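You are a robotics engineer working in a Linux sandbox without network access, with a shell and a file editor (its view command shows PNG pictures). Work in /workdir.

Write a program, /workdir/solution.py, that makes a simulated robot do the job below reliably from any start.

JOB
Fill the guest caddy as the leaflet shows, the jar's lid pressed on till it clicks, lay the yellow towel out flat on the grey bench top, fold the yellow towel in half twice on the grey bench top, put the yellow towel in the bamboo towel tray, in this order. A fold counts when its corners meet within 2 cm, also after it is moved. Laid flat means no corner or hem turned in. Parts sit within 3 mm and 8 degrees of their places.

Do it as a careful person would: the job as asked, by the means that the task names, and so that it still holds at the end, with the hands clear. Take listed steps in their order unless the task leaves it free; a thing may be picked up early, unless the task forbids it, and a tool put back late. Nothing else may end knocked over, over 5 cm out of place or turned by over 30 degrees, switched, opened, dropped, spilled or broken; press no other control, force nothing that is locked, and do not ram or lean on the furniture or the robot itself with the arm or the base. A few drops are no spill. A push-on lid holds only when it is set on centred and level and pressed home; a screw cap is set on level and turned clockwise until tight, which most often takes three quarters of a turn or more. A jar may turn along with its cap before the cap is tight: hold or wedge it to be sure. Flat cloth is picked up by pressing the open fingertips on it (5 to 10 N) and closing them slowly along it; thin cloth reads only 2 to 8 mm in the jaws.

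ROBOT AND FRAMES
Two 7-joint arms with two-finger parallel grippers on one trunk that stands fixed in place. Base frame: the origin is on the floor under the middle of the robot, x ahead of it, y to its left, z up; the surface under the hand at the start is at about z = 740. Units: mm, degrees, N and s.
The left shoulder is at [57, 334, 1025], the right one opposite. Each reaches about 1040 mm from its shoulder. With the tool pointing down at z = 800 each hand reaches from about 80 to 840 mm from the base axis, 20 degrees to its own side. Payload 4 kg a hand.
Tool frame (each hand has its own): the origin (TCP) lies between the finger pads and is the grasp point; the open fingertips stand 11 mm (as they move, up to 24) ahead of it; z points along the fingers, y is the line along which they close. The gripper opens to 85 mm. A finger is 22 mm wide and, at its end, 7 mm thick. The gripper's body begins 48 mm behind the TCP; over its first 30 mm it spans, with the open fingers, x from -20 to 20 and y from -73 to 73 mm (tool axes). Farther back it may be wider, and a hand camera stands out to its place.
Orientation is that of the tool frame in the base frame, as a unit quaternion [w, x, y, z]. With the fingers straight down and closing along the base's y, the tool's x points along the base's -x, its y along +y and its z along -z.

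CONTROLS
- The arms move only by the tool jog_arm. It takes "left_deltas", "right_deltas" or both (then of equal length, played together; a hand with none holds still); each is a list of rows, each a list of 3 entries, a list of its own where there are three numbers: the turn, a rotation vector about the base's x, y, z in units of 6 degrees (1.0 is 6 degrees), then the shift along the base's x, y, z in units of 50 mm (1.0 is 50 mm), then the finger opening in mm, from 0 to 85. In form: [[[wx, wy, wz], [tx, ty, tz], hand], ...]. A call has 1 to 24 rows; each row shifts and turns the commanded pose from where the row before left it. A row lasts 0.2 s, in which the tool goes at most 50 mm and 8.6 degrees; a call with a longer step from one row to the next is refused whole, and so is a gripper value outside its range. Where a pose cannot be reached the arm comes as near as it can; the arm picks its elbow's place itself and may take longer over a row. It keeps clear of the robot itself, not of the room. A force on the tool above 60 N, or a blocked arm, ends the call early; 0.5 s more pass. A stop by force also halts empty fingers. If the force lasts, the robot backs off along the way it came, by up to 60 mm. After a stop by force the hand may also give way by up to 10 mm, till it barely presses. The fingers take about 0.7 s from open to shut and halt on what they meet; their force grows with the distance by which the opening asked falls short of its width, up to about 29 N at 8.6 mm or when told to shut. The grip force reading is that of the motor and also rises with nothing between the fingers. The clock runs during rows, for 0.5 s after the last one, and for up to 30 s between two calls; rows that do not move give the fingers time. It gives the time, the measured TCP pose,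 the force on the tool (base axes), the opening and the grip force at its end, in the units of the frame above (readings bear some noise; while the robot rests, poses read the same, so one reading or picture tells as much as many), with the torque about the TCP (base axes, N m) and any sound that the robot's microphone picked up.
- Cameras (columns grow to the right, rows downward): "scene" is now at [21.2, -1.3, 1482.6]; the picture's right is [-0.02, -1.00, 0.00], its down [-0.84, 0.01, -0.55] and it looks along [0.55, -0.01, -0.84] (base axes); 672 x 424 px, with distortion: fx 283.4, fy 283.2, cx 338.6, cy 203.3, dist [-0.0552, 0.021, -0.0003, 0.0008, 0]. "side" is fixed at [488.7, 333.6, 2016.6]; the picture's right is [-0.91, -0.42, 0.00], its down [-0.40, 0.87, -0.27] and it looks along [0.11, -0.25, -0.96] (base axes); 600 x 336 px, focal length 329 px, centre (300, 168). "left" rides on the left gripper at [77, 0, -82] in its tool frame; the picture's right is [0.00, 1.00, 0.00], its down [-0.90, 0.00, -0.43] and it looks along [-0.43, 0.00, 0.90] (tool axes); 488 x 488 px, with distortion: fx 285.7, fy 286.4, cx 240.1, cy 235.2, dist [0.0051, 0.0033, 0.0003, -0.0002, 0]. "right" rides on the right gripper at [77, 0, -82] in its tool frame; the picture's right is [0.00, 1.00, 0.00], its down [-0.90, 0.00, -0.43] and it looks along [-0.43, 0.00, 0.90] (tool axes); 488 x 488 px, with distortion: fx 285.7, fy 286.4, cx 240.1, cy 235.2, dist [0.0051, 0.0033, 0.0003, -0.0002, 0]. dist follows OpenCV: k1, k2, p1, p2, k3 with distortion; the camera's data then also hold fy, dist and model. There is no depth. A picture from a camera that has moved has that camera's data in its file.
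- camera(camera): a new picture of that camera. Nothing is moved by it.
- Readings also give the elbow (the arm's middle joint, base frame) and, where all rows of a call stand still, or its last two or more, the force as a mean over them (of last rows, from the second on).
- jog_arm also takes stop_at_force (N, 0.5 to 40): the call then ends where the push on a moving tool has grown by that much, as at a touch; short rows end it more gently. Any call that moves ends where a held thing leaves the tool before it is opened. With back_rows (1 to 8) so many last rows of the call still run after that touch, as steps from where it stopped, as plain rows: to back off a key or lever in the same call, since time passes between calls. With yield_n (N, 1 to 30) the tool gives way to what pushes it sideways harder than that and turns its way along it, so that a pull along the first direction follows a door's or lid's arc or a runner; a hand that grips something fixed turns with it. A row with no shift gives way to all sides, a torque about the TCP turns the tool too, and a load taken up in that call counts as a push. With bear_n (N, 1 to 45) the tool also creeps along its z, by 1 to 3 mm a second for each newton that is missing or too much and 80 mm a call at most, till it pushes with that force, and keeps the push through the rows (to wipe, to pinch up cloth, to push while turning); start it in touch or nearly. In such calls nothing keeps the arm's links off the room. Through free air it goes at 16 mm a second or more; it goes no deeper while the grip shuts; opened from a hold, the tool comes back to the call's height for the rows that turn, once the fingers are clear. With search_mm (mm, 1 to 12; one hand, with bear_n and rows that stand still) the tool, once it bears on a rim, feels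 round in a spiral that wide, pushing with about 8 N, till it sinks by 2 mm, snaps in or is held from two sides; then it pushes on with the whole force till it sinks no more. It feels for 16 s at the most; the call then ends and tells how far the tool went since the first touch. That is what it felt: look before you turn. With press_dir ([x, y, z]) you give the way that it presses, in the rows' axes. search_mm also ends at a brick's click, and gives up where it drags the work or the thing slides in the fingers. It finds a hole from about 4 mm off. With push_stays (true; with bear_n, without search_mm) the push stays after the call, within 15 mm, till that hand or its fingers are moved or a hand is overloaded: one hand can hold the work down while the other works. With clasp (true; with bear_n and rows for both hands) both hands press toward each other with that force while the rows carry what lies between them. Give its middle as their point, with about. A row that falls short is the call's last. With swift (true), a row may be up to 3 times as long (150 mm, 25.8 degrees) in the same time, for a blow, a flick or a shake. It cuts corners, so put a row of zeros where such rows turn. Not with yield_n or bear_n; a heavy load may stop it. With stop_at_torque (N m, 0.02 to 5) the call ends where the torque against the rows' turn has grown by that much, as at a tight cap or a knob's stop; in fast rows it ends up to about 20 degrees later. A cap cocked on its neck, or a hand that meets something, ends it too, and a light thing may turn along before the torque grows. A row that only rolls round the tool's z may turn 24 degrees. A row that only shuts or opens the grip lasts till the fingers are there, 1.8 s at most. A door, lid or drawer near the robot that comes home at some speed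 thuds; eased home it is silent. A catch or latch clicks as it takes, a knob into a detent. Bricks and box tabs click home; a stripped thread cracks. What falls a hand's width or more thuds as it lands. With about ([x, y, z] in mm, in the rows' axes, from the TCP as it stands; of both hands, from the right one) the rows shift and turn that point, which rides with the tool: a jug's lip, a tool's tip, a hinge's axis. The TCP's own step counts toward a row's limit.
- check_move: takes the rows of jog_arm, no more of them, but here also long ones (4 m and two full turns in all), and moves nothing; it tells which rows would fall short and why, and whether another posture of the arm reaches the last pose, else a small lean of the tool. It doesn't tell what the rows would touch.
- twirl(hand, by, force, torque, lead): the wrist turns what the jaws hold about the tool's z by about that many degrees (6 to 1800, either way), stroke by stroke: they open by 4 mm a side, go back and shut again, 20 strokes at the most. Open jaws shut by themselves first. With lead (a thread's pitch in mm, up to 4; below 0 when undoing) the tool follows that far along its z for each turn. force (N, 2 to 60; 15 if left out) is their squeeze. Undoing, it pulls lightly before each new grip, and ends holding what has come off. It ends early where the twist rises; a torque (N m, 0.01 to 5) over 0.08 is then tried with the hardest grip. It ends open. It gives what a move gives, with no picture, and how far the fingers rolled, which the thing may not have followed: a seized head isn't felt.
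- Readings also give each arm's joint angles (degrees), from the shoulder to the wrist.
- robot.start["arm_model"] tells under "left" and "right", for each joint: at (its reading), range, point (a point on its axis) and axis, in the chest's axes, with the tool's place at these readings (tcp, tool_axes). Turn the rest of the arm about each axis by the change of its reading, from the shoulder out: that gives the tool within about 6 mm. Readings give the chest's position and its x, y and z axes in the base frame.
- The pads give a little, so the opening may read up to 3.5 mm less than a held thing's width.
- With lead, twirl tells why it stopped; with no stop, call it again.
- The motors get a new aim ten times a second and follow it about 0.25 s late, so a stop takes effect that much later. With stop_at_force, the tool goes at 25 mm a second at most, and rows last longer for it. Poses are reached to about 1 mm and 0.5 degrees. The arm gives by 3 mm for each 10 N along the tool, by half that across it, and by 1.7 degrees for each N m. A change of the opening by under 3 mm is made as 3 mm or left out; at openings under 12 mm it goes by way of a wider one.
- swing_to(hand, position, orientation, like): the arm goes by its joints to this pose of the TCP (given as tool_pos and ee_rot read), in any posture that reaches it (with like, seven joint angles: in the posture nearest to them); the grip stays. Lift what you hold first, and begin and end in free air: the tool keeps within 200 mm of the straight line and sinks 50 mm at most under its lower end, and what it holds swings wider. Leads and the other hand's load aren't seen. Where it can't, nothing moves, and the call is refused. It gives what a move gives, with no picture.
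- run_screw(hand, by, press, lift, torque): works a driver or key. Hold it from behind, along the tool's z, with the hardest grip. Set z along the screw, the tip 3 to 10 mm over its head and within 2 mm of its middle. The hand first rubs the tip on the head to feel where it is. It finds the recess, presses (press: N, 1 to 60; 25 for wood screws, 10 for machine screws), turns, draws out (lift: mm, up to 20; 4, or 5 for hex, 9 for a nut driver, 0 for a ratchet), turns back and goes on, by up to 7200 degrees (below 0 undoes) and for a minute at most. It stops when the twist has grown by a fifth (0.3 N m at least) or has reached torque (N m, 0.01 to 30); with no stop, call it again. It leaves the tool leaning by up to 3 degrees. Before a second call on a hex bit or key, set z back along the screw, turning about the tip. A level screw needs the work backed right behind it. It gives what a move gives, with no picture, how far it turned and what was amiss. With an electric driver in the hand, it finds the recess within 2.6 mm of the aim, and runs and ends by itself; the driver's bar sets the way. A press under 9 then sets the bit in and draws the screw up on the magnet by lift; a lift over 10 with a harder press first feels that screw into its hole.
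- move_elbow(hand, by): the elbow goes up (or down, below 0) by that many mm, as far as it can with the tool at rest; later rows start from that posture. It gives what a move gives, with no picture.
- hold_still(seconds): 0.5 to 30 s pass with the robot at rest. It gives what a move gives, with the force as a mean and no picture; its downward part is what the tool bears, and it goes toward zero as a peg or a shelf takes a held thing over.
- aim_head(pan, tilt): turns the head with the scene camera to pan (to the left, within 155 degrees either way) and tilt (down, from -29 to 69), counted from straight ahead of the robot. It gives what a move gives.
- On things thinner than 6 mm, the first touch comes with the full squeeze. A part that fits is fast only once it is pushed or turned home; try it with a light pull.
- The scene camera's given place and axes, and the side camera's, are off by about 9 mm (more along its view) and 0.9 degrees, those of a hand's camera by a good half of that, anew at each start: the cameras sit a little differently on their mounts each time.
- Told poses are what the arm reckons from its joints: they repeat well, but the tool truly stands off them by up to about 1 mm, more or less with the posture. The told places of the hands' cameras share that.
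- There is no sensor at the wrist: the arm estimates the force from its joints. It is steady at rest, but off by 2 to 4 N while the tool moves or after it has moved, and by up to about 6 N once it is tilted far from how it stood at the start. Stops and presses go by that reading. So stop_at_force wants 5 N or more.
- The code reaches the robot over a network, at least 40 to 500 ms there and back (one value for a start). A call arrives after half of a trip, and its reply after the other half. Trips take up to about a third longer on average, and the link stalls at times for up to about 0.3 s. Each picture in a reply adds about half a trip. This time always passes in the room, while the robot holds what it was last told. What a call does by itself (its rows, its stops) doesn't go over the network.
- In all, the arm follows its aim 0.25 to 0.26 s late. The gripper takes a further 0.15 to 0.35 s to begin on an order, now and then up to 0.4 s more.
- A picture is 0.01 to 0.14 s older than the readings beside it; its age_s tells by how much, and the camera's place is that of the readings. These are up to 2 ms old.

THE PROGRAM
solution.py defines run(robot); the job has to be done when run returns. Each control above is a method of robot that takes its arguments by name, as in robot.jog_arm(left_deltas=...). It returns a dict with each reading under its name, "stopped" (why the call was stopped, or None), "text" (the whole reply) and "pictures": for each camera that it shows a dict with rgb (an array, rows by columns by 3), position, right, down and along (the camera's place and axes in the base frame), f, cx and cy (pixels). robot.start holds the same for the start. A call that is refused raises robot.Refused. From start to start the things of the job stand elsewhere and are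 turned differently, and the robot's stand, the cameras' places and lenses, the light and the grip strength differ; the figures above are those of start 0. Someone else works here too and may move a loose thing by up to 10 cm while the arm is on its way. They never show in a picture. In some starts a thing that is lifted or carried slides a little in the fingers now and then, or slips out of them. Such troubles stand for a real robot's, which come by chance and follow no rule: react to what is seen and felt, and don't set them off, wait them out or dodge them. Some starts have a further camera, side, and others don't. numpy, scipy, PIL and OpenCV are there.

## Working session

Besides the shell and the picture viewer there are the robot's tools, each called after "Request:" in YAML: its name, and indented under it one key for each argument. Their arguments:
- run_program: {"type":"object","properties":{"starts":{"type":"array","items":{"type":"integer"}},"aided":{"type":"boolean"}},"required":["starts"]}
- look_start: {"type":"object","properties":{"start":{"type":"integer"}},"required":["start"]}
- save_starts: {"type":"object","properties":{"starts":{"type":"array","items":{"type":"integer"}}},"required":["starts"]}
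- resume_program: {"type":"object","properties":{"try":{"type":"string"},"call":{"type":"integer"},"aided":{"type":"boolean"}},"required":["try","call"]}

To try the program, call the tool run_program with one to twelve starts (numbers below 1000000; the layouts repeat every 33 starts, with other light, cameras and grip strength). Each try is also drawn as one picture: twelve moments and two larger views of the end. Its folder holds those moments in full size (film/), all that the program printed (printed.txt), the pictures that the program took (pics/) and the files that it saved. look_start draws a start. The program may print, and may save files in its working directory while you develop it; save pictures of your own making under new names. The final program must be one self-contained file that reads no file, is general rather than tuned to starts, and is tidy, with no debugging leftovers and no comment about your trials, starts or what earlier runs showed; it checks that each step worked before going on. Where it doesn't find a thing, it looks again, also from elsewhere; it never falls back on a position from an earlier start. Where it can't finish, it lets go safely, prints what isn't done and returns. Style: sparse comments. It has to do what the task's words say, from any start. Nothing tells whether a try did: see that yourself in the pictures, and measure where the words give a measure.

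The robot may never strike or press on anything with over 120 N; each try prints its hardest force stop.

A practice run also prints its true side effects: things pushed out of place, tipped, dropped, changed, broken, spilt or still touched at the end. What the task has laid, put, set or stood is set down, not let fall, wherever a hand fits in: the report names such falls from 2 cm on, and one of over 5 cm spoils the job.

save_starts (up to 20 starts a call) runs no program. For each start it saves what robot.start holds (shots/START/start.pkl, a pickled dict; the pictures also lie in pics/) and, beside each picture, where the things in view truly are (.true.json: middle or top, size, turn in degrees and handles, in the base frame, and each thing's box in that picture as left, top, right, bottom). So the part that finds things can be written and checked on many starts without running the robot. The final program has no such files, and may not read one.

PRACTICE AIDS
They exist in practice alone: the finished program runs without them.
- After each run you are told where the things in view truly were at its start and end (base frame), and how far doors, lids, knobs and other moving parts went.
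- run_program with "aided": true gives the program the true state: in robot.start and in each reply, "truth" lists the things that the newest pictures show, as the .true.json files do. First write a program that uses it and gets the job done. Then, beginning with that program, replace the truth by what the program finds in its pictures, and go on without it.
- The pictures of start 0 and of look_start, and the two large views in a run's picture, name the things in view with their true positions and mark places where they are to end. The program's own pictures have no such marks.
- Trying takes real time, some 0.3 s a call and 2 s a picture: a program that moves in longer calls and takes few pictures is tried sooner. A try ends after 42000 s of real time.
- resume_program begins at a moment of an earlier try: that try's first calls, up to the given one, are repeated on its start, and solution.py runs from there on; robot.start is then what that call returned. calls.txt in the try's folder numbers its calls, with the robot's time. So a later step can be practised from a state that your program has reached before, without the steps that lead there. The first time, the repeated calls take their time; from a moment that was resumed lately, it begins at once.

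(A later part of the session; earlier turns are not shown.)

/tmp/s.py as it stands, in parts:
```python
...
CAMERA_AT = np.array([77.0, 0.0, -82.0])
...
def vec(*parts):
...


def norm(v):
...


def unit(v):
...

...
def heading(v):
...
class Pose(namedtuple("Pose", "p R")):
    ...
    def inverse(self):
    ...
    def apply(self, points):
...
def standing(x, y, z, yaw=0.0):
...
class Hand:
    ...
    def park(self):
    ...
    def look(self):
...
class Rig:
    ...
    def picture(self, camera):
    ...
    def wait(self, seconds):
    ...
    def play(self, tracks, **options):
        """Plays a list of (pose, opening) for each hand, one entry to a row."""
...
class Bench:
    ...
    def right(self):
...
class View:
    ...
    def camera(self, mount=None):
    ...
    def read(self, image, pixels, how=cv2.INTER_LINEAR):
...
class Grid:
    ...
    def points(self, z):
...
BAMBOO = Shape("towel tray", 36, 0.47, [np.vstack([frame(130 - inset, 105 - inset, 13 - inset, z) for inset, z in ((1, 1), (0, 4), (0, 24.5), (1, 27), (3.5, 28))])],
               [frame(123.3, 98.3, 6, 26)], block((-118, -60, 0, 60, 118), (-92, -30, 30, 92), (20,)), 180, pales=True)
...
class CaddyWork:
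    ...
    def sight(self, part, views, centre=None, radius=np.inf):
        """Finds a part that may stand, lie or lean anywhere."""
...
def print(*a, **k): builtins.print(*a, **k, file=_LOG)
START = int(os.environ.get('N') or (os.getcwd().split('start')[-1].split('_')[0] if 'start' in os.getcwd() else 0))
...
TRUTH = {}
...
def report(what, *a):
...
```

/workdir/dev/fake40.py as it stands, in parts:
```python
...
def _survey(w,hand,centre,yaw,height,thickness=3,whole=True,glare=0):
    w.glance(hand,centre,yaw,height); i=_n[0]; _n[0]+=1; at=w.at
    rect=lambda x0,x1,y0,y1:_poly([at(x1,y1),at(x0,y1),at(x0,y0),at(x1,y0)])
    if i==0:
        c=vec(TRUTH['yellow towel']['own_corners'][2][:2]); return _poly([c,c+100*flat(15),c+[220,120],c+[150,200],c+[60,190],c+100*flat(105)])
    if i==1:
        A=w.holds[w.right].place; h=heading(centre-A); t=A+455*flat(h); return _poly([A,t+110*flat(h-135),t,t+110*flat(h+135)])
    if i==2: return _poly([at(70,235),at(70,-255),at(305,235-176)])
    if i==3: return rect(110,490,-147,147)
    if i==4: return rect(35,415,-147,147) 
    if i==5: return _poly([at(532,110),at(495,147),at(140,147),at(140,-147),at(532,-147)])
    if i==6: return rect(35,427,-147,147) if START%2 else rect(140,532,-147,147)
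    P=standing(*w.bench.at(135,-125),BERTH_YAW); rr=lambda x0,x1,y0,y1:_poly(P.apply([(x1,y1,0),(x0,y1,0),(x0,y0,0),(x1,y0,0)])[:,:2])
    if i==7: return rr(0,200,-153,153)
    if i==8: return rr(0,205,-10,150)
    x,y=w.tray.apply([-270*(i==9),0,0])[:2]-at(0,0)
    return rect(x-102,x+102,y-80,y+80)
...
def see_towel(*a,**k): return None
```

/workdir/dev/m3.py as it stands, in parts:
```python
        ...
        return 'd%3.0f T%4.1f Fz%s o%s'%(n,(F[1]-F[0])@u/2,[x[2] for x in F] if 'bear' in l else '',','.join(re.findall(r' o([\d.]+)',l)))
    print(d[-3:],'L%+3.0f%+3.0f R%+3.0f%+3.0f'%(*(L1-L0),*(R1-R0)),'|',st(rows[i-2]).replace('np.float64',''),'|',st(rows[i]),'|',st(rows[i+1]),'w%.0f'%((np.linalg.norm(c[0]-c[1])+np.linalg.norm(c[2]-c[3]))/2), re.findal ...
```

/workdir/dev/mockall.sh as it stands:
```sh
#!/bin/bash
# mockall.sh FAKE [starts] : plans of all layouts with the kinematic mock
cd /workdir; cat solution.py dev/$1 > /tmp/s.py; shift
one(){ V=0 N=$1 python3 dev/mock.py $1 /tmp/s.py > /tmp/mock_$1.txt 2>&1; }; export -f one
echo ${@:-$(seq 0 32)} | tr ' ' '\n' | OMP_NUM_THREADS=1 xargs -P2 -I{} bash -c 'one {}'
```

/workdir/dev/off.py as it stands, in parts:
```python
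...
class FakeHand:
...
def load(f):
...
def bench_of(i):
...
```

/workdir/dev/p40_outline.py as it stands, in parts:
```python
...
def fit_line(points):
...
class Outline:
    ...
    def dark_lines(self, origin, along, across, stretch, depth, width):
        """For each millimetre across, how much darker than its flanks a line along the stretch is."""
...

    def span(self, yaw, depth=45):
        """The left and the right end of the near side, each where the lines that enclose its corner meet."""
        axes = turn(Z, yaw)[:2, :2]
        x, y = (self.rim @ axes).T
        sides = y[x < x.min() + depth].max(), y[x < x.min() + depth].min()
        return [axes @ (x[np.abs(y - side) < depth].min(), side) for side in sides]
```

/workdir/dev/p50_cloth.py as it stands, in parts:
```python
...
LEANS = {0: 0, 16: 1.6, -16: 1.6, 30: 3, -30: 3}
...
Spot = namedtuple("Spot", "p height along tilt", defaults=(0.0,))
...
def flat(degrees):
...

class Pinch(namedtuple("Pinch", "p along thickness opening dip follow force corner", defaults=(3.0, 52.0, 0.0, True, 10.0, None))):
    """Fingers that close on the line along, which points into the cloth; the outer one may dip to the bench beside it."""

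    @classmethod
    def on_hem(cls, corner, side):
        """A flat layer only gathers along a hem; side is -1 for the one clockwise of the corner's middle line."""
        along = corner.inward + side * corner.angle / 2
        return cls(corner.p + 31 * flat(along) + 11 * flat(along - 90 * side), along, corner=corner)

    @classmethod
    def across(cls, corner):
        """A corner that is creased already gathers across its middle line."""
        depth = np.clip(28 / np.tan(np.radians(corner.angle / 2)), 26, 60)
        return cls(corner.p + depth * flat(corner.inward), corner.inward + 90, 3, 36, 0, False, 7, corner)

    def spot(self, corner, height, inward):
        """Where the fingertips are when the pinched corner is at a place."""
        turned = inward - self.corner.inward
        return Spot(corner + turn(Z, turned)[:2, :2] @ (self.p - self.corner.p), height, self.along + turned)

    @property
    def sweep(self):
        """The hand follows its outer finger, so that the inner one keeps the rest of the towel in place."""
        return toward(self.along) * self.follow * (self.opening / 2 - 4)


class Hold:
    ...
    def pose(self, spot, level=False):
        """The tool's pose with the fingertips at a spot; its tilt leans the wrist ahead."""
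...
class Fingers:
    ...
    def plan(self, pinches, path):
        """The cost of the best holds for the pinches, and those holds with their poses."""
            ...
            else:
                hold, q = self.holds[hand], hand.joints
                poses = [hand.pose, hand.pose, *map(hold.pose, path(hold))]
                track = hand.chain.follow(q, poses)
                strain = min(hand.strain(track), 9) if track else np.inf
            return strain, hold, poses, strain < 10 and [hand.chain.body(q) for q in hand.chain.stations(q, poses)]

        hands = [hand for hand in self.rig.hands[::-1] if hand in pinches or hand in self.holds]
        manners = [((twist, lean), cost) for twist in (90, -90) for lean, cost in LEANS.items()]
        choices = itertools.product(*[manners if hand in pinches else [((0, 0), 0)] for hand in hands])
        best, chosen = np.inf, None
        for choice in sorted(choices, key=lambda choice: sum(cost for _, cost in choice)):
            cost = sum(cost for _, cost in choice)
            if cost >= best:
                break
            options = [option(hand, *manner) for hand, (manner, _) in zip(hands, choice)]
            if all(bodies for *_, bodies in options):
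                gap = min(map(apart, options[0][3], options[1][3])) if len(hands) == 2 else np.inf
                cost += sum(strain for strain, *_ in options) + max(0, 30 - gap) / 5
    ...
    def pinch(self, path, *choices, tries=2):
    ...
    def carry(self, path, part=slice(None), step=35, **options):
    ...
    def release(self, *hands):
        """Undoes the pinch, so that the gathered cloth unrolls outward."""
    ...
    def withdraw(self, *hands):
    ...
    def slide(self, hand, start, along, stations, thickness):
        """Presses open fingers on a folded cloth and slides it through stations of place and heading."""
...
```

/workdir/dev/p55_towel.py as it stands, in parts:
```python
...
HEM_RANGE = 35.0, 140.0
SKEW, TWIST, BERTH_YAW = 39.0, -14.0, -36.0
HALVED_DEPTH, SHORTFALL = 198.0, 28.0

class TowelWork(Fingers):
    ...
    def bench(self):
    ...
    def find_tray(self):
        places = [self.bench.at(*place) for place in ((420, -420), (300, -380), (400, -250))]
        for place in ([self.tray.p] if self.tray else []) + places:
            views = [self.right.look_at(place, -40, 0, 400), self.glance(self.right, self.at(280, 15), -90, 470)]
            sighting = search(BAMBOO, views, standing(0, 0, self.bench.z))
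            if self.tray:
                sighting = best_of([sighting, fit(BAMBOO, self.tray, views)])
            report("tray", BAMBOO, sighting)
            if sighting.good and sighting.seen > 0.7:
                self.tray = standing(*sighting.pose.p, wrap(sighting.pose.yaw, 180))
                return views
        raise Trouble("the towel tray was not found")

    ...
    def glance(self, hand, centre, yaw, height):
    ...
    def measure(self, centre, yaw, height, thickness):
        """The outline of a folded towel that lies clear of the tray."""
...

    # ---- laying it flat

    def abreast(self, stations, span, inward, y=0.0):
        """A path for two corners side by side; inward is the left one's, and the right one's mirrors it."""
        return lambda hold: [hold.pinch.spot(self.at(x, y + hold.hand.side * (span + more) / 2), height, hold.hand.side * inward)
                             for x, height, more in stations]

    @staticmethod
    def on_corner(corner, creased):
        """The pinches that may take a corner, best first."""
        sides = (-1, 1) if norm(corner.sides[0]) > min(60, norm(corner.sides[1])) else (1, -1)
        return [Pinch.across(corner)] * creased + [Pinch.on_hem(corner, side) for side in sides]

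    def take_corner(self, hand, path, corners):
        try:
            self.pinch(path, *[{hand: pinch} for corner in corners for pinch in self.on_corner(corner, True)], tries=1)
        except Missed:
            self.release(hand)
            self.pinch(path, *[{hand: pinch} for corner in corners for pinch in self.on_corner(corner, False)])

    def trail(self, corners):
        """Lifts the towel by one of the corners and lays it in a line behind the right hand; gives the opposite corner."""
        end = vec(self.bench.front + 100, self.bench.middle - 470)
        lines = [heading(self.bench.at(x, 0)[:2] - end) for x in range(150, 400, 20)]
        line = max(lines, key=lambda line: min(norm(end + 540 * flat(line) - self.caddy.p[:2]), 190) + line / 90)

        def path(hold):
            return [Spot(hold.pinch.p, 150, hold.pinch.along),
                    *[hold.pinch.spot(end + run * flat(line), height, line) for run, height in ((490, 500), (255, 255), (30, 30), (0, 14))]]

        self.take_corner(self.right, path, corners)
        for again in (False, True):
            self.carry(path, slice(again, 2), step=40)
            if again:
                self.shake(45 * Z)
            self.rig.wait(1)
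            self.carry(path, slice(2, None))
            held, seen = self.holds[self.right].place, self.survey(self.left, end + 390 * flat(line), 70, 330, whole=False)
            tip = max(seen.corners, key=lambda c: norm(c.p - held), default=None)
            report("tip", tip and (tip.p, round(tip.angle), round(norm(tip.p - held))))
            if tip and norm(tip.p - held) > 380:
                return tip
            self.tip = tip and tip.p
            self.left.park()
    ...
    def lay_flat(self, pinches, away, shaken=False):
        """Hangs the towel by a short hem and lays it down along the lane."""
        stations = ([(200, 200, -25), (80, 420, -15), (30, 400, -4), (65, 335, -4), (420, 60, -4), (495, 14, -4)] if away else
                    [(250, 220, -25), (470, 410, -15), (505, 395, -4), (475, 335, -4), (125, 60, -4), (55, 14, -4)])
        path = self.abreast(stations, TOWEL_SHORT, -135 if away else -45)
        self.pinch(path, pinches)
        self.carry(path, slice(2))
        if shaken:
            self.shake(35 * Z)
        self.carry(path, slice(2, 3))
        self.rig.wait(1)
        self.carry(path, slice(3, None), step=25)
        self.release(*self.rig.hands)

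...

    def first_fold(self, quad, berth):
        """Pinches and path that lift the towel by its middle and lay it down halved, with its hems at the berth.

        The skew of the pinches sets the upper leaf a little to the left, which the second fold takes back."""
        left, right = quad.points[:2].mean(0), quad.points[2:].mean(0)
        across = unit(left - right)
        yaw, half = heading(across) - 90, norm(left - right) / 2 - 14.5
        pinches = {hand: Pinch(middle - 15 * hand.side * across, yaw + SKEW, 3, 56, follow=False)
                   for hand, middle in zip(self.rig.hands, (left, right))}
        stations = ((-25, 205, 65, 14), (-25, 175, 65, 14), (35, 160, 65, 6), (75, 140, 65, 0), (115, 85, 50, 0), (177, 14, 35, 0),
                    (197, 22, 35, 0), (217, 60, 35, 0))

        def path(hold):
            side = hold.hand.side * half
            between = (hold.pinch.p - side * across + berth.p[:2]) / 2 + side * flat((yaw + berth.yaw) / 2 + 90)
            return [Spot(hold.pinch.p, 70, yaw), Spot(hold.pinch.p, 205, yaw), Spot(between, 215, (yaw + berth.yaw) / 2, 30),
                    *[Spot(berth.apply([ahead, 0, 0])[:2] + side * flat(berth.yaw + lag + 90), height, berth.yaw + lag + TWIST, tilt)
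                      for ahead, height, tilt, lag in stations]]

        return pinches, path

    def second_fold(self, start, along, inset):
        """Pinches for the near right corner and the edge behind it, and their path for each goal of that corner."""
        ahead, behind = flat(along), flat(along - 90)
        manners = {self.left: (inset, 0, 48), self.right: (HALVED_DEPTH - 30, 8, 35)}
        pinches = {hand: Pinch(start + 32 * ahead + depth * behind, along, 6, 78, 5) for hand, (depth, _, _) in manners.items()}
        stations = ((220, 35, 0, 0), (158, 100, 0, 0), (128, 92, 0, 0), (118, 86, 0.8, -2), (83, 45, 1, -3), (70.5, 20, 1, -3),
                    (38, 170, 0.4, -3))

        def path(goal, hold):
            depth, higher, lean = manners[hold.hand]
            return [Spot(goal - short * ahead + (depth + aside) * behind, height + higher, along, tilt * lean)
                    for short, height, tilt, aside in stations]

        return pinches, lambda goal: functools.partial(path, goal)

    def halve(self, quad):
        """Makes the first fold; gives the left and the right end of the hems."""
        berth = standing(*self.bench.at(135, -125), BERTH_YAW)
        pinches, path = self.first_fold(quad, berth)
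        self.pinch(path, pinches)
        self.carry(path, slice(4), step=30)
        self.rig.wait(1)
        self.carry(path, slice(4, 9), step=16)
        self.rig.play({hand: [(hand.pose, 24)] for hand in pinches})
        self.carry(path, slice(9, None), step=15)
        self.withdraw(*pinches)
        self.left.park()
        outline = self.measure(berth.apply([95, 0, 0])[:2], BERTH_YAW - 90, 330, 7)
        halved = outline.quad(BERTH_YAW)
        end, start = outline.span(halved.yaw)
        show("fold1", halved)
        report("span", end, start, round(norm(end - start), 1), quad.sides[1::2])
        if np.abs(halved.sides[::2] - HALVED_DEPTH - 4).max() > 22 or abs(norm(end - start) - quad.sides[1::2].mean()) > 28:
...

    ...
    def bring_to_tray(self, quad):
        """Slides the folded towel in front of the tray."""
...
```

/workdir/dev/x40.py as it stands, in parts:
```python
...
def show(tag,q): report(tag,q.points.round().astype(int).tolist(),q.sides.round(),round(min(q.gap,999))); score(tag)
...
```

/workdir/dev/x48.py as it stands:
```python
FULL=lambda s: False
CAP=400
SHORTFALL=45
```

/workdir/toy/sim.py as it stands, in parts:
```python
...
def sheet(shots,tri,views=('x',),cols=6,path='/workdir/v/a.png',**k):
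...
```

```bash
cd /workdir; ls runs/075_start1009/pics | tail -8; python3 - <<'E'
import glob,cv2,numpy as np
fs=sorted(glob.glob('/workdir/runs/075_start1009/pics/*right.png'))[-6:]
ims=[cv2.imread(f)[20:380,40:460] for f in fs]; cv2.imwrite('/tmp/sheet.png',np.vstack([np.hstack(ims[:3]),np.hstack(ims[3:])]))
E
grep "camera right" runs/075_start1009/log.txt | tail -6 | cut -c1-140
```

```text
144_right.json
144_right.png
146_right.json
146_right.png
167_right.json
167_right.png
169_right.json
169_right.png
#99 camera right ('[[697, 1, 743], [723, -287, 743], [329, -291, 746], [350, -12, 743]]', 0.98, 762.0)
#101 camera right ('[[697, 1, 743], [723, -287, 743], [329, -291, 746], [350, -12, 743]]', 0.98, 762.0)
#111 camera right ('[[629, 24, 743], [648, -269, 743], [251, -295, 745], [254, -12, 743]]', 1.0, 750.0)
#113 camera right ('[[629, 24, 743], [648, -269, 743], [251, -295, 745], [254, -12, 743]]', 1.0, 750.0)
#131 camera right ('[[698, 0, 749], [724, -286, 743], [329, -295, 746], [330, 4, 743]]', 0.98, 760.0)
#133 camera right ('[[698, 0, 749], [724, -286, 743], [329, -295, 746], [330, 4, 743]]', 0.98, 760.0)
```

View /tmp/sheet.png

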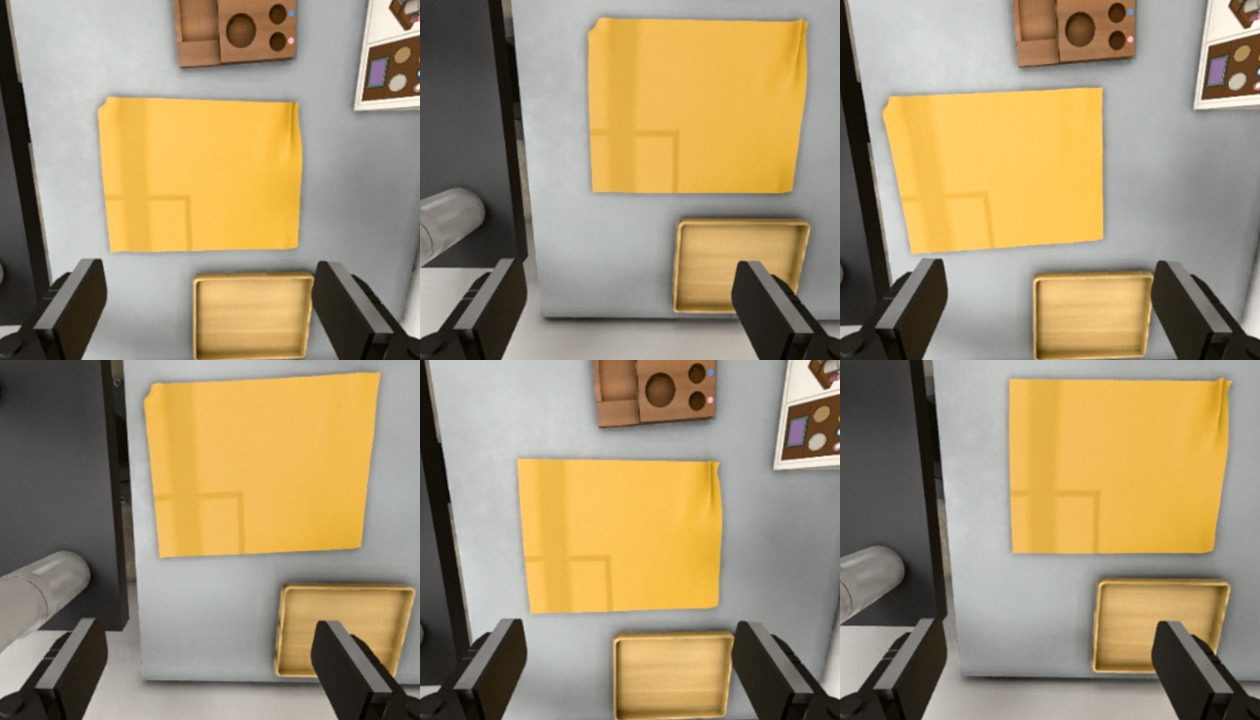

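```bash
cd /workdir; cp dev/p55_towel.py dev/old11_p55.py; python3 - <<'E'
p='dev/p55_towel.py'; s=open(p).read()
def rep(a,b):
    global s
    assert s.count(a)==1,(s.count(a),a); s=s.replace(a,b)
def between(a,b,new):
    global s
    i,j=s.index(a),s.index(b); assert i<j; s=s[:i]+new+s[j:]
rep("SKEW, TWIST, BERTH_YAW = 39.0, -14.0, -36.0\n","SKEW, BERTH_YAW, LEAF_OFFSET = 39.0, -36.0, 13.0\n")
rep("if sighting.good and sighting.seen > 0.7:","if sighting.merit > 0.42 and sighting.seen > 0.65:")
between("    def first_fold(self","    def second_fold(self",'''    @staticmethod
    def first_fold(quad, berth):
        """Pinches and paths that lift the towel by its middle and lay it down halved, with its hems at the berth.

        The skew of the pinches sets the upper leaf a little to the left, which the second fold takes back.
        Each unit of a landing's bias sets it about 7 mm further."""
        left, right = quad.points[:2].mean(0), quad.points[2:].mean(0)
        across = unit(left - right)
        yaw, half = heading(across) - 90, norm(left - right) / 2 - 14.5
        pinches = {hand: Pinch(middle - hand.side * (15 * across + flat(yaw)), yaw + SKEW, 3, 56, follow=False)
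                   for hand, middle in zip(quad.hands, (left, right))}
        stations = ((140, 10, 130, 0.5, 0), (50, -30, 225, 1, 8), (-25, -30, 205, 1, 14), (-25, -30, 175, 1, 14), (35, -30, 160, 1, 6),
                    (75, -18, 140, 1, 0), (115, 6, 85, 0.5, 0), (177, 30, 14, 0, 0), (197, 30, 22, 0, 0), (217, 30, 60, 0, 0))

        def lift(hold):
            side = hold.hand.side * half
            between = (hold.pinch.p - side * across + berth.p[:2]) / 2 + side * flat((yaw + berth.yaw) / 2 + 90)
            return [Spot(hold.pinch.p, 70, yaw), Spot(hold.pinch.p, 205, yaw), Spot(between, 215, (yaw + berth.yaw) / 2, 25)]

        def landing(bias, hold):
            side, slack = hold.hand.side, max(0, 2 - 2 * bias)
            return [Spot(berth.apply([x, y, 0])[:2] + side * (half - slack) * flat(berth.yaw + lag + 90),
                         height + 12 * (abs(bias) * (height > 200) - aloft * side * bias),
                         berth.yaw + lag - 20 - 12 * side * bias, 35 + aloft * (10 - 20 * bias))
                    for x, y, height, aloft, lag in stations]

        return pinches, lift, lambda bias: functools.partial(landing, bias)

'''.replace("    @staticmethod\n    def first_fold(quad","    def first_fold(self, quad").replace("quad.hands","self.rig.hands"))
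between("    def halve(self","        self.withdraw(*pinches)\n        self.left.park()\n        outline = self.measure(berth",'''    def leaf_offset(self, berth):
        """How far the upper leaf lies to the left of the lower one, and whether its corner has curled; None if that is out of sight."""
        view = self.right.look()
        outline = see_towel([view], self.bench, self.bench.z + 4, [self.tray.apply(BAMBOO.points)])
        if outline is None or berth.inverse().apply(view.camera().p)[1] > -110:
            return None
        return outline.leaves(berth)

    def halve(self, quad):
        """Makes the first fold, landing it again till the leaves lie right; gives the left and the right end of the hems."""
        berth, bias = standing(*self.bench.at(135, -125), BERTH_YAW), 0.0
        pinches, lift, landing = self.first_fold(quad, berth)
        self.pinch(lambda hold: lift(hold) + landing(0)(hold)[2:], {**pinches, self.right: pinches[self.right]._replace(twists=(90,))})
        self.carry(lambda hold: lift(hold) + landing(0)(hold)[2:3], step=30)
        for attempt in range(6):
            self.rig.wait(1)
            self.carry(landing(bias), slice(3, 8), step=16)
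            offset, curled = self.leaf_offset(berth) or (LEAF_OFFSET, False)
            report("leaves", attempt, round(bias, 2), round(offset, 1), curled)
            score("landed")
            if attempt == 5 or not curled and -2.5 - 0.7 * attempt <= offset - LEAF_OFFSET <= 3 + 0.3 * attempt:
                break
            wanted = np.clip(bias + (LEAF_OFFSET - offset) / 9 * (not curled), -1.5, 1.6)
            bias = next((b for b in np.linspace(wanted, bias, 4) if self.plan({}, landing(b))[0] < 12), bias)
            self.carry(landing(bias), slice(3), step=30)
        self.rig.play({hand: [(hand.pose, 24)] for hand in pinches})
        self.carry(landing(bias), slice(8, None), step=15)
''')
rep("self.measure(berth.apply([95, 0, 0])[:2]","self.measure(berth.apply([95, 20, 0])[:2]")
rep("""        self.pinch(lambda hold: lift(hold) + landing(0)(hold)[2:], {**pinches, self.right: pinches[self.right]._replace(twists=(90,))})
""","""        watching = {**pinches, self.right: pinches[self.right]._replace(twists=(90,))}

        def path(hold):
            return lift(hold) + landing(0)(hold)[2:]

        self.pinch(path, watching if self.plan(watching, path)[1] else pinches)
""")
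rep("self.carry(lambda hold: lift(hold) + landing(0)(hold)[2:3], step=30)","self.carry(path, slice(4), step=30)")
open(p,'w').write(s)

p='dev/p50_cloth.py'; s=open(p).read()
rep('''"p along thickness opening dip follow force corner", defaults=(3.0, 52.0, 0.0, True, 10.0, None))):''',
'''"p along thickness opening dip follow force corner twists",
                       defaults=(3.0, 52.0, 0.0, True, 10.0, None, (90, -90)))):''')
rep('''        manners = [((twist, lean), cost) for twist in (90, -90) for lean, cost in LEANS.items()]
        choices = itertools.product(*[manners if hand in pinches else [((0, 0), 0)] for hand in hands])
''','''        choices = itertools.product(*[[((twist, lean), cost) for twist in pinches[hand].twists for lean, cost in LEANS.items()]
                                      if hand in pinches else [((0, 0), 0)] for hand in hands])
''')
open(p,'w').write(s)

p='dev/p40_outline.py'; s=open(p).read()
rep('''    def span(self, yaw''','''    def leaves(self, berth):
        """How far the upper leaf's right edge, a dark line, runs inside the lower one's, and whether its corner stands up."""
        rim = self.rim[~self.blind]
        x, y = ((rim - berth.p[:2]) @ berth.R[:2, :2]).T
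        edge = (y < -60) & (np.abs(x - 60) < 25)
        if edge.sum() < 30:
            return None
        middle, along = fit_line(rim[edge][x[edge].argsort()])
        inward = vec(-along[1], along[0])
        x, y = ((rim - middle) @ np.c_[along, inward]).T
        lower, upper = x[np.abs(y) < 4].min(initial=0), x[np.abs(y - 18) < 22].min(initial=0)
        darkness = self.dark_lines(middle, along, inward, (lower + 6, lower + 36), 45, 4)
        return darkness.argmax() - 3.7 if darkness.max() > 0.05 else 1.0, lower - upper > 35

    def span(self, yaw''')
open(p,'w').write(s)
E
cat > dev/t39.py <<'E'
exec(open('/workdir/dev/off.py').read())
H=pickle.load(open('/tmp/held.pkl','rb')); R=[]
for o in H:
    b=bench_of(o['s']); berth=standing(*b.at(135,-125),-36)
    v=view(o['f'][1],7,FakeHand(7,o['M'][1],b)); ol=see_towel([v],b,744,[])
    print(o['s'],o['k'],o['o'][3:6],ol.leaves(berth),berth.inverse().apply(v.camera().p)[1].round(),end=' | ')
E
python3 dev/t39.py | sed 's/np.float64//g; s/np.//g'
cat > dev/x52.py <<'E'
MOCK='V' in os.environ
IX=[0,3,2,1]
def corners(): return np.array(TRUTH['yellow towel']['own_corners'],float)
_score=score
def score(tag):
    if tag=='landed' and not MOCK:
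        f=corners()[IX]; ac=unit((f[0]-f[3])*[1,1,0]); A=np.array([[ac[1],-ac[0],0],ac,Z]); l,r=A@(f[1]-f[0]),A@(f[2]-f[3])
        print('OFFS L %+.1f %+.1f %+.1f R %+.1f %+.1f %+.1f'%(*l,*r),'yaw %.1f'%(heading(ac)-90-BERTH_YAW))
    else: _score(tag)
_halve=TowelWork.halve
def halve(w,quad):
    if not MOCK: IX[:]=[int(np.linalg.norm(corners()[:,:2]-p,axis=1).argmin()) for p in quad.points]
    return _halve(w,quad)
TowelWork.halve=halve
def layers(w,tag,cam='scene'):
    if cam: w.rig.picture(cam)
    if MOCK: return
    c=corners()[IX]; t=TRUTH['bamboo towel tray']; tc=vec(t.get('centre',t.get('top'))); r=c[1:]-c[0]
    print('LAY',tag.ljust(7),' '.join('%+3.0f%+3.0f%+3.0f,'%tuple(p) for p in r),'S%2.0f'%max(norm((a-b)[:2]) for a in c for b in c),'L1',(c[0]-tc*[1,1,0]).astype(int),'top',TRUTH['yellow towel']['top_z'],'tray',tc[:2],t['yaw'])
def stow(w,quad):
    w.find_tray(); R=w.right; T=w.tray; side=START%2
    if side:
        start,goal=quad.points.mean(0),T.apply([0,228,0])[:2]
        w.slide(R,start,quad.yaw,[(start+t*(goal-start),quad.yaw+t*(T.yaw-quad.yaw)) for t in (.25,.5,.75,1)],16)
        quad=w.measure(goal,-60,230,12).quad(T.yaw); edge,back=quad.points[2:].mean(0),quad.yaw+90
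        st=[(0,135,75,0),(0,85,90,0),(0,45,88,5),(0,12,65,12),(0,-12,45,18),(0,-22,32,20)]; pinch=Pinch(edge+25*flat(back),back,14,66,12); yaw=T.yaw+90
    else:
        quad=w.bring_to_tray(quad); edge,back=quad.points[::3].mean(0),quad.yaw+180
        st=[(x,0,h,0) for x,h in ((-170,100),(-97,115),(-42,112),(0,80),(35,50),(51,30))]; pinch=Pinch(edge+25*flat(back),back,12,66,11); yaw=T.yaw+180
    show('slid',quad); layers(w,'slid',None)
    path=lambda _:[Spot(edge+50*flat(back),48,back),*[Spot(T.apply([x,y,0])[:2],h,yaw,t) for x,y,h,t in st]]
    w.pinch(path,{R:pinch}); layers(w,'pinched')
    w.carry(path,slice(3),step=15); layers(w,'lifted')
    w.carry(path,slice(3,None),step=12); layers(w,'laid')
    w.release(R); w.glance(R,T.p[:2],-40,300); layers(w,'free',None)
    at=vec(0,0)
    for k,to in enumerate(((-15,17),(-24,27),(-33,37))):
        w.slide(R,T.apply([*at,0])[:2],T.yaw,[(T.apply([*p,0])[:2],T.yaw) for p in np.linspace(at,to,3)[1:]],22); at=vec(*to)
        w.glance(R,T.apply([-60,50,0])[:2],-40,200); layers(w,'sq%d'%k,None)
    _score('tray')
TowelWork.stow=stow
CAP=540
E
python3 - <<'E'
p='/workdir/dev/fake40.py'; s=open(p).read()
if 'leaf_offset' not in s: s+='''
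_k=[0]
def _lo(w,berth):
    _k[0]+=1; e=berth.inverse().apply(w.right.pose.apply(CAMERA_AT)); print('eye',e.round()); return ((1 if START%2 else 26) if _k[0]<3 else 13,False)
TowelWork.leaf_offset=_lo
'''
open(p,'w').write(s)
E
dev/build.sh x8.py x40.py x48.py x52.py; time dev/mockall.sh fake40.py 3 16 17 24; for i in 3 16 17 24; do echo == $i; grep -hE 'LIMIT|ARMS|Error|Trouble|done|leaves|eye|SCORE tray|plan.*(, 56,|, 66,|, 72,)' /tmp/mock_$i.txt | cut -c1-130; done
```

```text
1000 0 [-16.    6.3  29. ] ((11.3), True_) -192.0 | 1000 3 [ 5.  -0.2  8. ] ((1.2999999999999998), False_) -159.0 | 1000 7 [-7.4 14.5  8. ] ((13.3), False_) -168.0 | 1003 0 [-6.6  3.8  4. ] ((6.3), False_) -190.0 | 1003 3 [-33.    8.6   3. ] ((11.3), False_) -158.0 | 1003 7 [-27.4   2.8   9. ] ((5.3), False_) -188.0 | 1006 0 [-11.7  15.    1. ] ((16.3), False_) -199.0 | 1006 3 [-16.6   7.   25. ] ((8.3), True_) -169.0 | 1006 7 [7.4 6.8 6. ] ((7.3), False_) -197.0 | 1012 0 [1.2 4.8 7. ] (1.0, False_) -51.0 | 1012 3 [7.6 3.1 7. ] (1.0, False_) -21.0 | 1012 7 [ 2.8 -0.4  6. ] (1.0, False_) -21.0 | 1021 0 [-6.3  1.2  5. ] ((3.3), False_) -197.0 | 1021 3 [-26.9   1.5   6. ] ((1.2999999999999998), False_) -140.0 | 1021 7 [-3.5  8.5  6. ] ((6.3), False_) -140.0 | 991 0 [-2.5 21.8  7. ] ((20.3), False_) -182.0 | 991 3 [-4.7 24.6  6. ] ((23.3), False_) -182.0 | 991 7 [-3.8 16.7  6. ] ((14.3), False_) -123.0 | 992 0 [-9.7  7.7  6. ] ((9.3), False_) -189.0 | 992 3 [-59.5   0.9  10. ] ((8.3), True_) -161.0 | 992 7 [ 2.4 11.   6. ] ((11.3), False_) -159.0 | 994 0 [-9.2 15.6  3. ] ((16.3), False_) -209.0 | 994 3 [-6.6 15.1  3. ] ((15.3), False_) -209.0 | 994 7 [-10.7  15.7   3. ] ((16.3), False_) -209.0 | 995 0 [ 4.  -1.9  7. ] (1.0, False_) -189.0 | 995 3 [-7.1  6.2  8. ] ((5.3), False_) -128.0 | 995 7 [-2.4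  7.9  8. ] ((6.3), False_) -133.0 | 997 0 [5.2 1.4 6. ] ((2.3), False_) -200.0 | 997 3 [-5.4  4.   6. ] (1.0, False_) -118.0 | 997 7 [-4.5 12.5  6. ] ((12.3), False_) -170.0 | 999 0 [4. 8. 9.] ((9.3), False_) -196.0 | 999 3 [ 3.3 15.2  9. ] ((15.3), False_) -179.0 | 999 7 [ 0.9 12.8  6. ] ((13.3), False_) -180.0 | == 3
  > plan 3.3 [('right', 90, 0, 56, array([ 442. , -328.2])), ('left', 90, -16, 56, array([440. , -64.2]))]
eye [ 208. -194.  107.]
  > leaves 0 0.0 1 False
eye [ 232. -184.  107.]
  > leaves 1 1.33 1 False
eye [ 236. -181.  107.]
  > leaves 2 1.6 13 False
   !!!!! ARMS 25
  > plan 0.0 [('right', -90, 0, 72, array([ 469.1, -188.6]))]
    raise Trouble("the towel cannot be taken there")
Trouble: the towel cannot be taken there
    raise Trouble("the towel cannot be taken there")
Trouble: the towel cannot be taken there
== 16
  > plan 2.7 [('right', 90, 0, 56, array([ 597. , -391.4])), ('left', 90, 0, 56, array([ 595. , -127.4]))]
eye [ 208. -194.  107.]
  > leaves 0 0.0 26 False
eye [ 179. -196.  107.]
  > leaves 1 -1.44 26 False
eye [ 178. -196.  107.]
  > leaves 2 -1.5 13 False
  > plan 0.0 [('right', -90, 0, 72, array([ 519.1, -238.6]))]
  > plan 0.0 [('right', 90, 0, 66, array([ 487., -550.]))]
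  > plan 0.0 [('right', -90, 0, 72, array([ 680., -550.]))]
  > plan 0.0 [('right', -90, 0, 72, array([ 665., -533.]))]
  > plan 0.0 [('right', -90, 0, 72, array([ 656., -523.]))]
SCORE tray t 0.0 open 0.26 top 799.0 spread 262 pairs [104, 128] [[676, -97, 746], [591, -193, 759], [571, -324, 746], [766, -149,
== 17
  > plan 3.6 [('right', 90, 0, 56, array([ 442. , -395.2])), ('left', 90, 0, 56, array([ 440. , -131.2]))]
eye [ 208. -194.  107.]
  > leaves 0 0.0 1 False
eye [ 232. -184.  107.]
  > leaves 1 1.33 1 False
eye [ 236. -181.  107.]
  > leaves 2 1.6 13 False
  > plan 0.0 [('right', -90, 0, 72, array([ 469.1, -238.6]))]
    raise Trouble("the towel cannot be taken there")
Trouble: the towel cannot be taken there
    raise Trouble("the towel cannot be taken there")
Trouble: the towel cannot be taken there
== 24
  > plan 3.3 [('right', 90, 0, 56, array([ 547. , -244.5])), ('left', 90, 0, 56, array([545. ,  19.5]))]
eye [ 208. -194.  107.]
  > leaves 0 0.0 26 False
eye [ 179. -196.  107.]
  > leaves 1 -1.44 26 False
eye [ 178. -195.  107.]
  > leaves 2 -1.5 13 False
  > plan 0.4 [('right', -90, 0, 72, array([469.1, -88.6]))]
  > plan 1.6 [('right', 90, 16, 66, array([ 437., -400.]))]
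  > plan 1.5 [('right', -90, 0, 72, array([ 630., -400.]))]
  > plan 0.0 [('right', -90, 0, 72, array([ 615., -383.]))]
  > plan 0.0 [('right', -90, 0, 72, array([ 606., -373.]))]
SCORE tray t 0.0 open 0.26 top 807.0 spread 252 pairs [66, 118] [[536, 37, 745], [525, -99, 756], [544, -215, 744], [601, 28, 771]
real	1m11.624s
user	2m10.177s
sys	0m0.338s
```

```bash
cd /workdir; sed -i 's/    x,y=w.tray.apply(\[-270\*(i==9),0,0\])\[:2\]-at(0,0)/    x,y=(vec(centre) if i==9 else w.tray.p[:2])-at(0,0)/' dev/fake40.py; grep -n "x,y=" dev/fake40.py; time dev/mockall.sh fake40.py 3 17 23 31; for i in 3 17 23 31; do echo == $i; grep -hE 'LIMIT|ARMS|Error|Trouble|done|SCORE tray|plan.*(, 56,|, 66,|, 72,)' /tmp/mock_$i.txt | cut -c1-100; done
```

```text
49:    x,y=(vec(centre) if i==9 else w.tray.p[:2])-at(0,0)
== 3
  > plan 3.3 [('right', 90, 0, 56, array([ 442. , -328.2])), ('left', 90, -16, 56, array([440. , -64
   !!!!! ARMS 25
  > plan 0.0 [('right', -90, 0, 72, array([ 469.1, -188.6]))]
  > plan 0.0 [('right', 90, 0, 66, array([ 630., -327.]))]
  > plan 0.2 [('right', -90, 0, 72, array([ 630., -500.]))]
  > plan 0.0 [('right', -90, 0, 72, array([ 615., -483.]))]
  > plan 0.0 [('right', -90, 0, 72, array([ 606., -473.]))]
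SCORE tray t 0.0 open 0.26 top 812.0 spread 256 pairs [62, 125] [[684, -70, 744], [633, -192, 748], 
== 17
  > plan 3.6 [('right', 90, 0, 56, array([ 442. , -395.2])), ('left', 90, 0, 56, array([ 440. , -131
  > plan 0.0 [('right', -90, 0, 72, array([ 469.1, -238.6]))]
  > plan 0.0 [('right', 90, 0, 66, array([ 630., -377.]))]
  > plan 0.0 [('right', -90, 0, 72, array([ 630., -550.]))]
  > plan 0.0 [('right', -90, 0, 72, array([ 615., -533.]))]
  > plan 0.0 [('right', -90, 0, 72, array([ 606., -523.]))]
SCORE tray t 0.0 open 0.25 top 805.0 spread 254 pairs [55, 128] [[589, -106, 745], [543, -225, 748],
== 23
  > plan 3.5 [('right', 90, 0, 56, array([ 442. , -275.5])), ('left', 90, 0, 56, array([440. , -11.5
  > plan 0.0 [('right', -90, 0, 72, array([ 469.1, -138.6]))]
  > plan 0.0 [('right', 90, 0, 66, array([ 630., -277.]))]
  > plan 1.5 [('right', -90, 0, 72, array([ 630., -450.]))]
  > plan 0.0 [('right', -90, 0, 72, array([ 615., -433.]))]
  > plan 0.0 [('right', -90, 0, 72, array([ 606., -423.]))]
SCORE tray t 0.0 open 0.25 top 805.0 spread 254 pairs [58, 102] [[585, 29, 745], [563, -113, 758], [
== 31
  > plan 3.3 [('right', 90, 0, 56, array([ 442. , -346.7])), ('left', 90, -16, 56, array([440. , -82
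   !!!!! ARMS 25
  > plan 0.0 [('right', -90, 0, 72, array([ 469.1, -188.6]))]
  > plan 0.0 [('right', 90, 0, 66, array([ 630., -327.]))]
  > plan 0.2 [('right', -90, 0, 72, array([ 630., -500.]))]
  > plan 0.0 [('right', -90, 0, 72, array([ 615., -483.]))]
  > plan 0.0 [('right', -90, 0, 72, array([ 606., -473.]))]
SCORE tray t 0.0 open 0.26 top 803.0 spread 257 pairs [76, 127] [[642, -73, 750], [616, -198, 746], 
real	1m7.905s
user	2m9.193s
sys	0m0.354s
```

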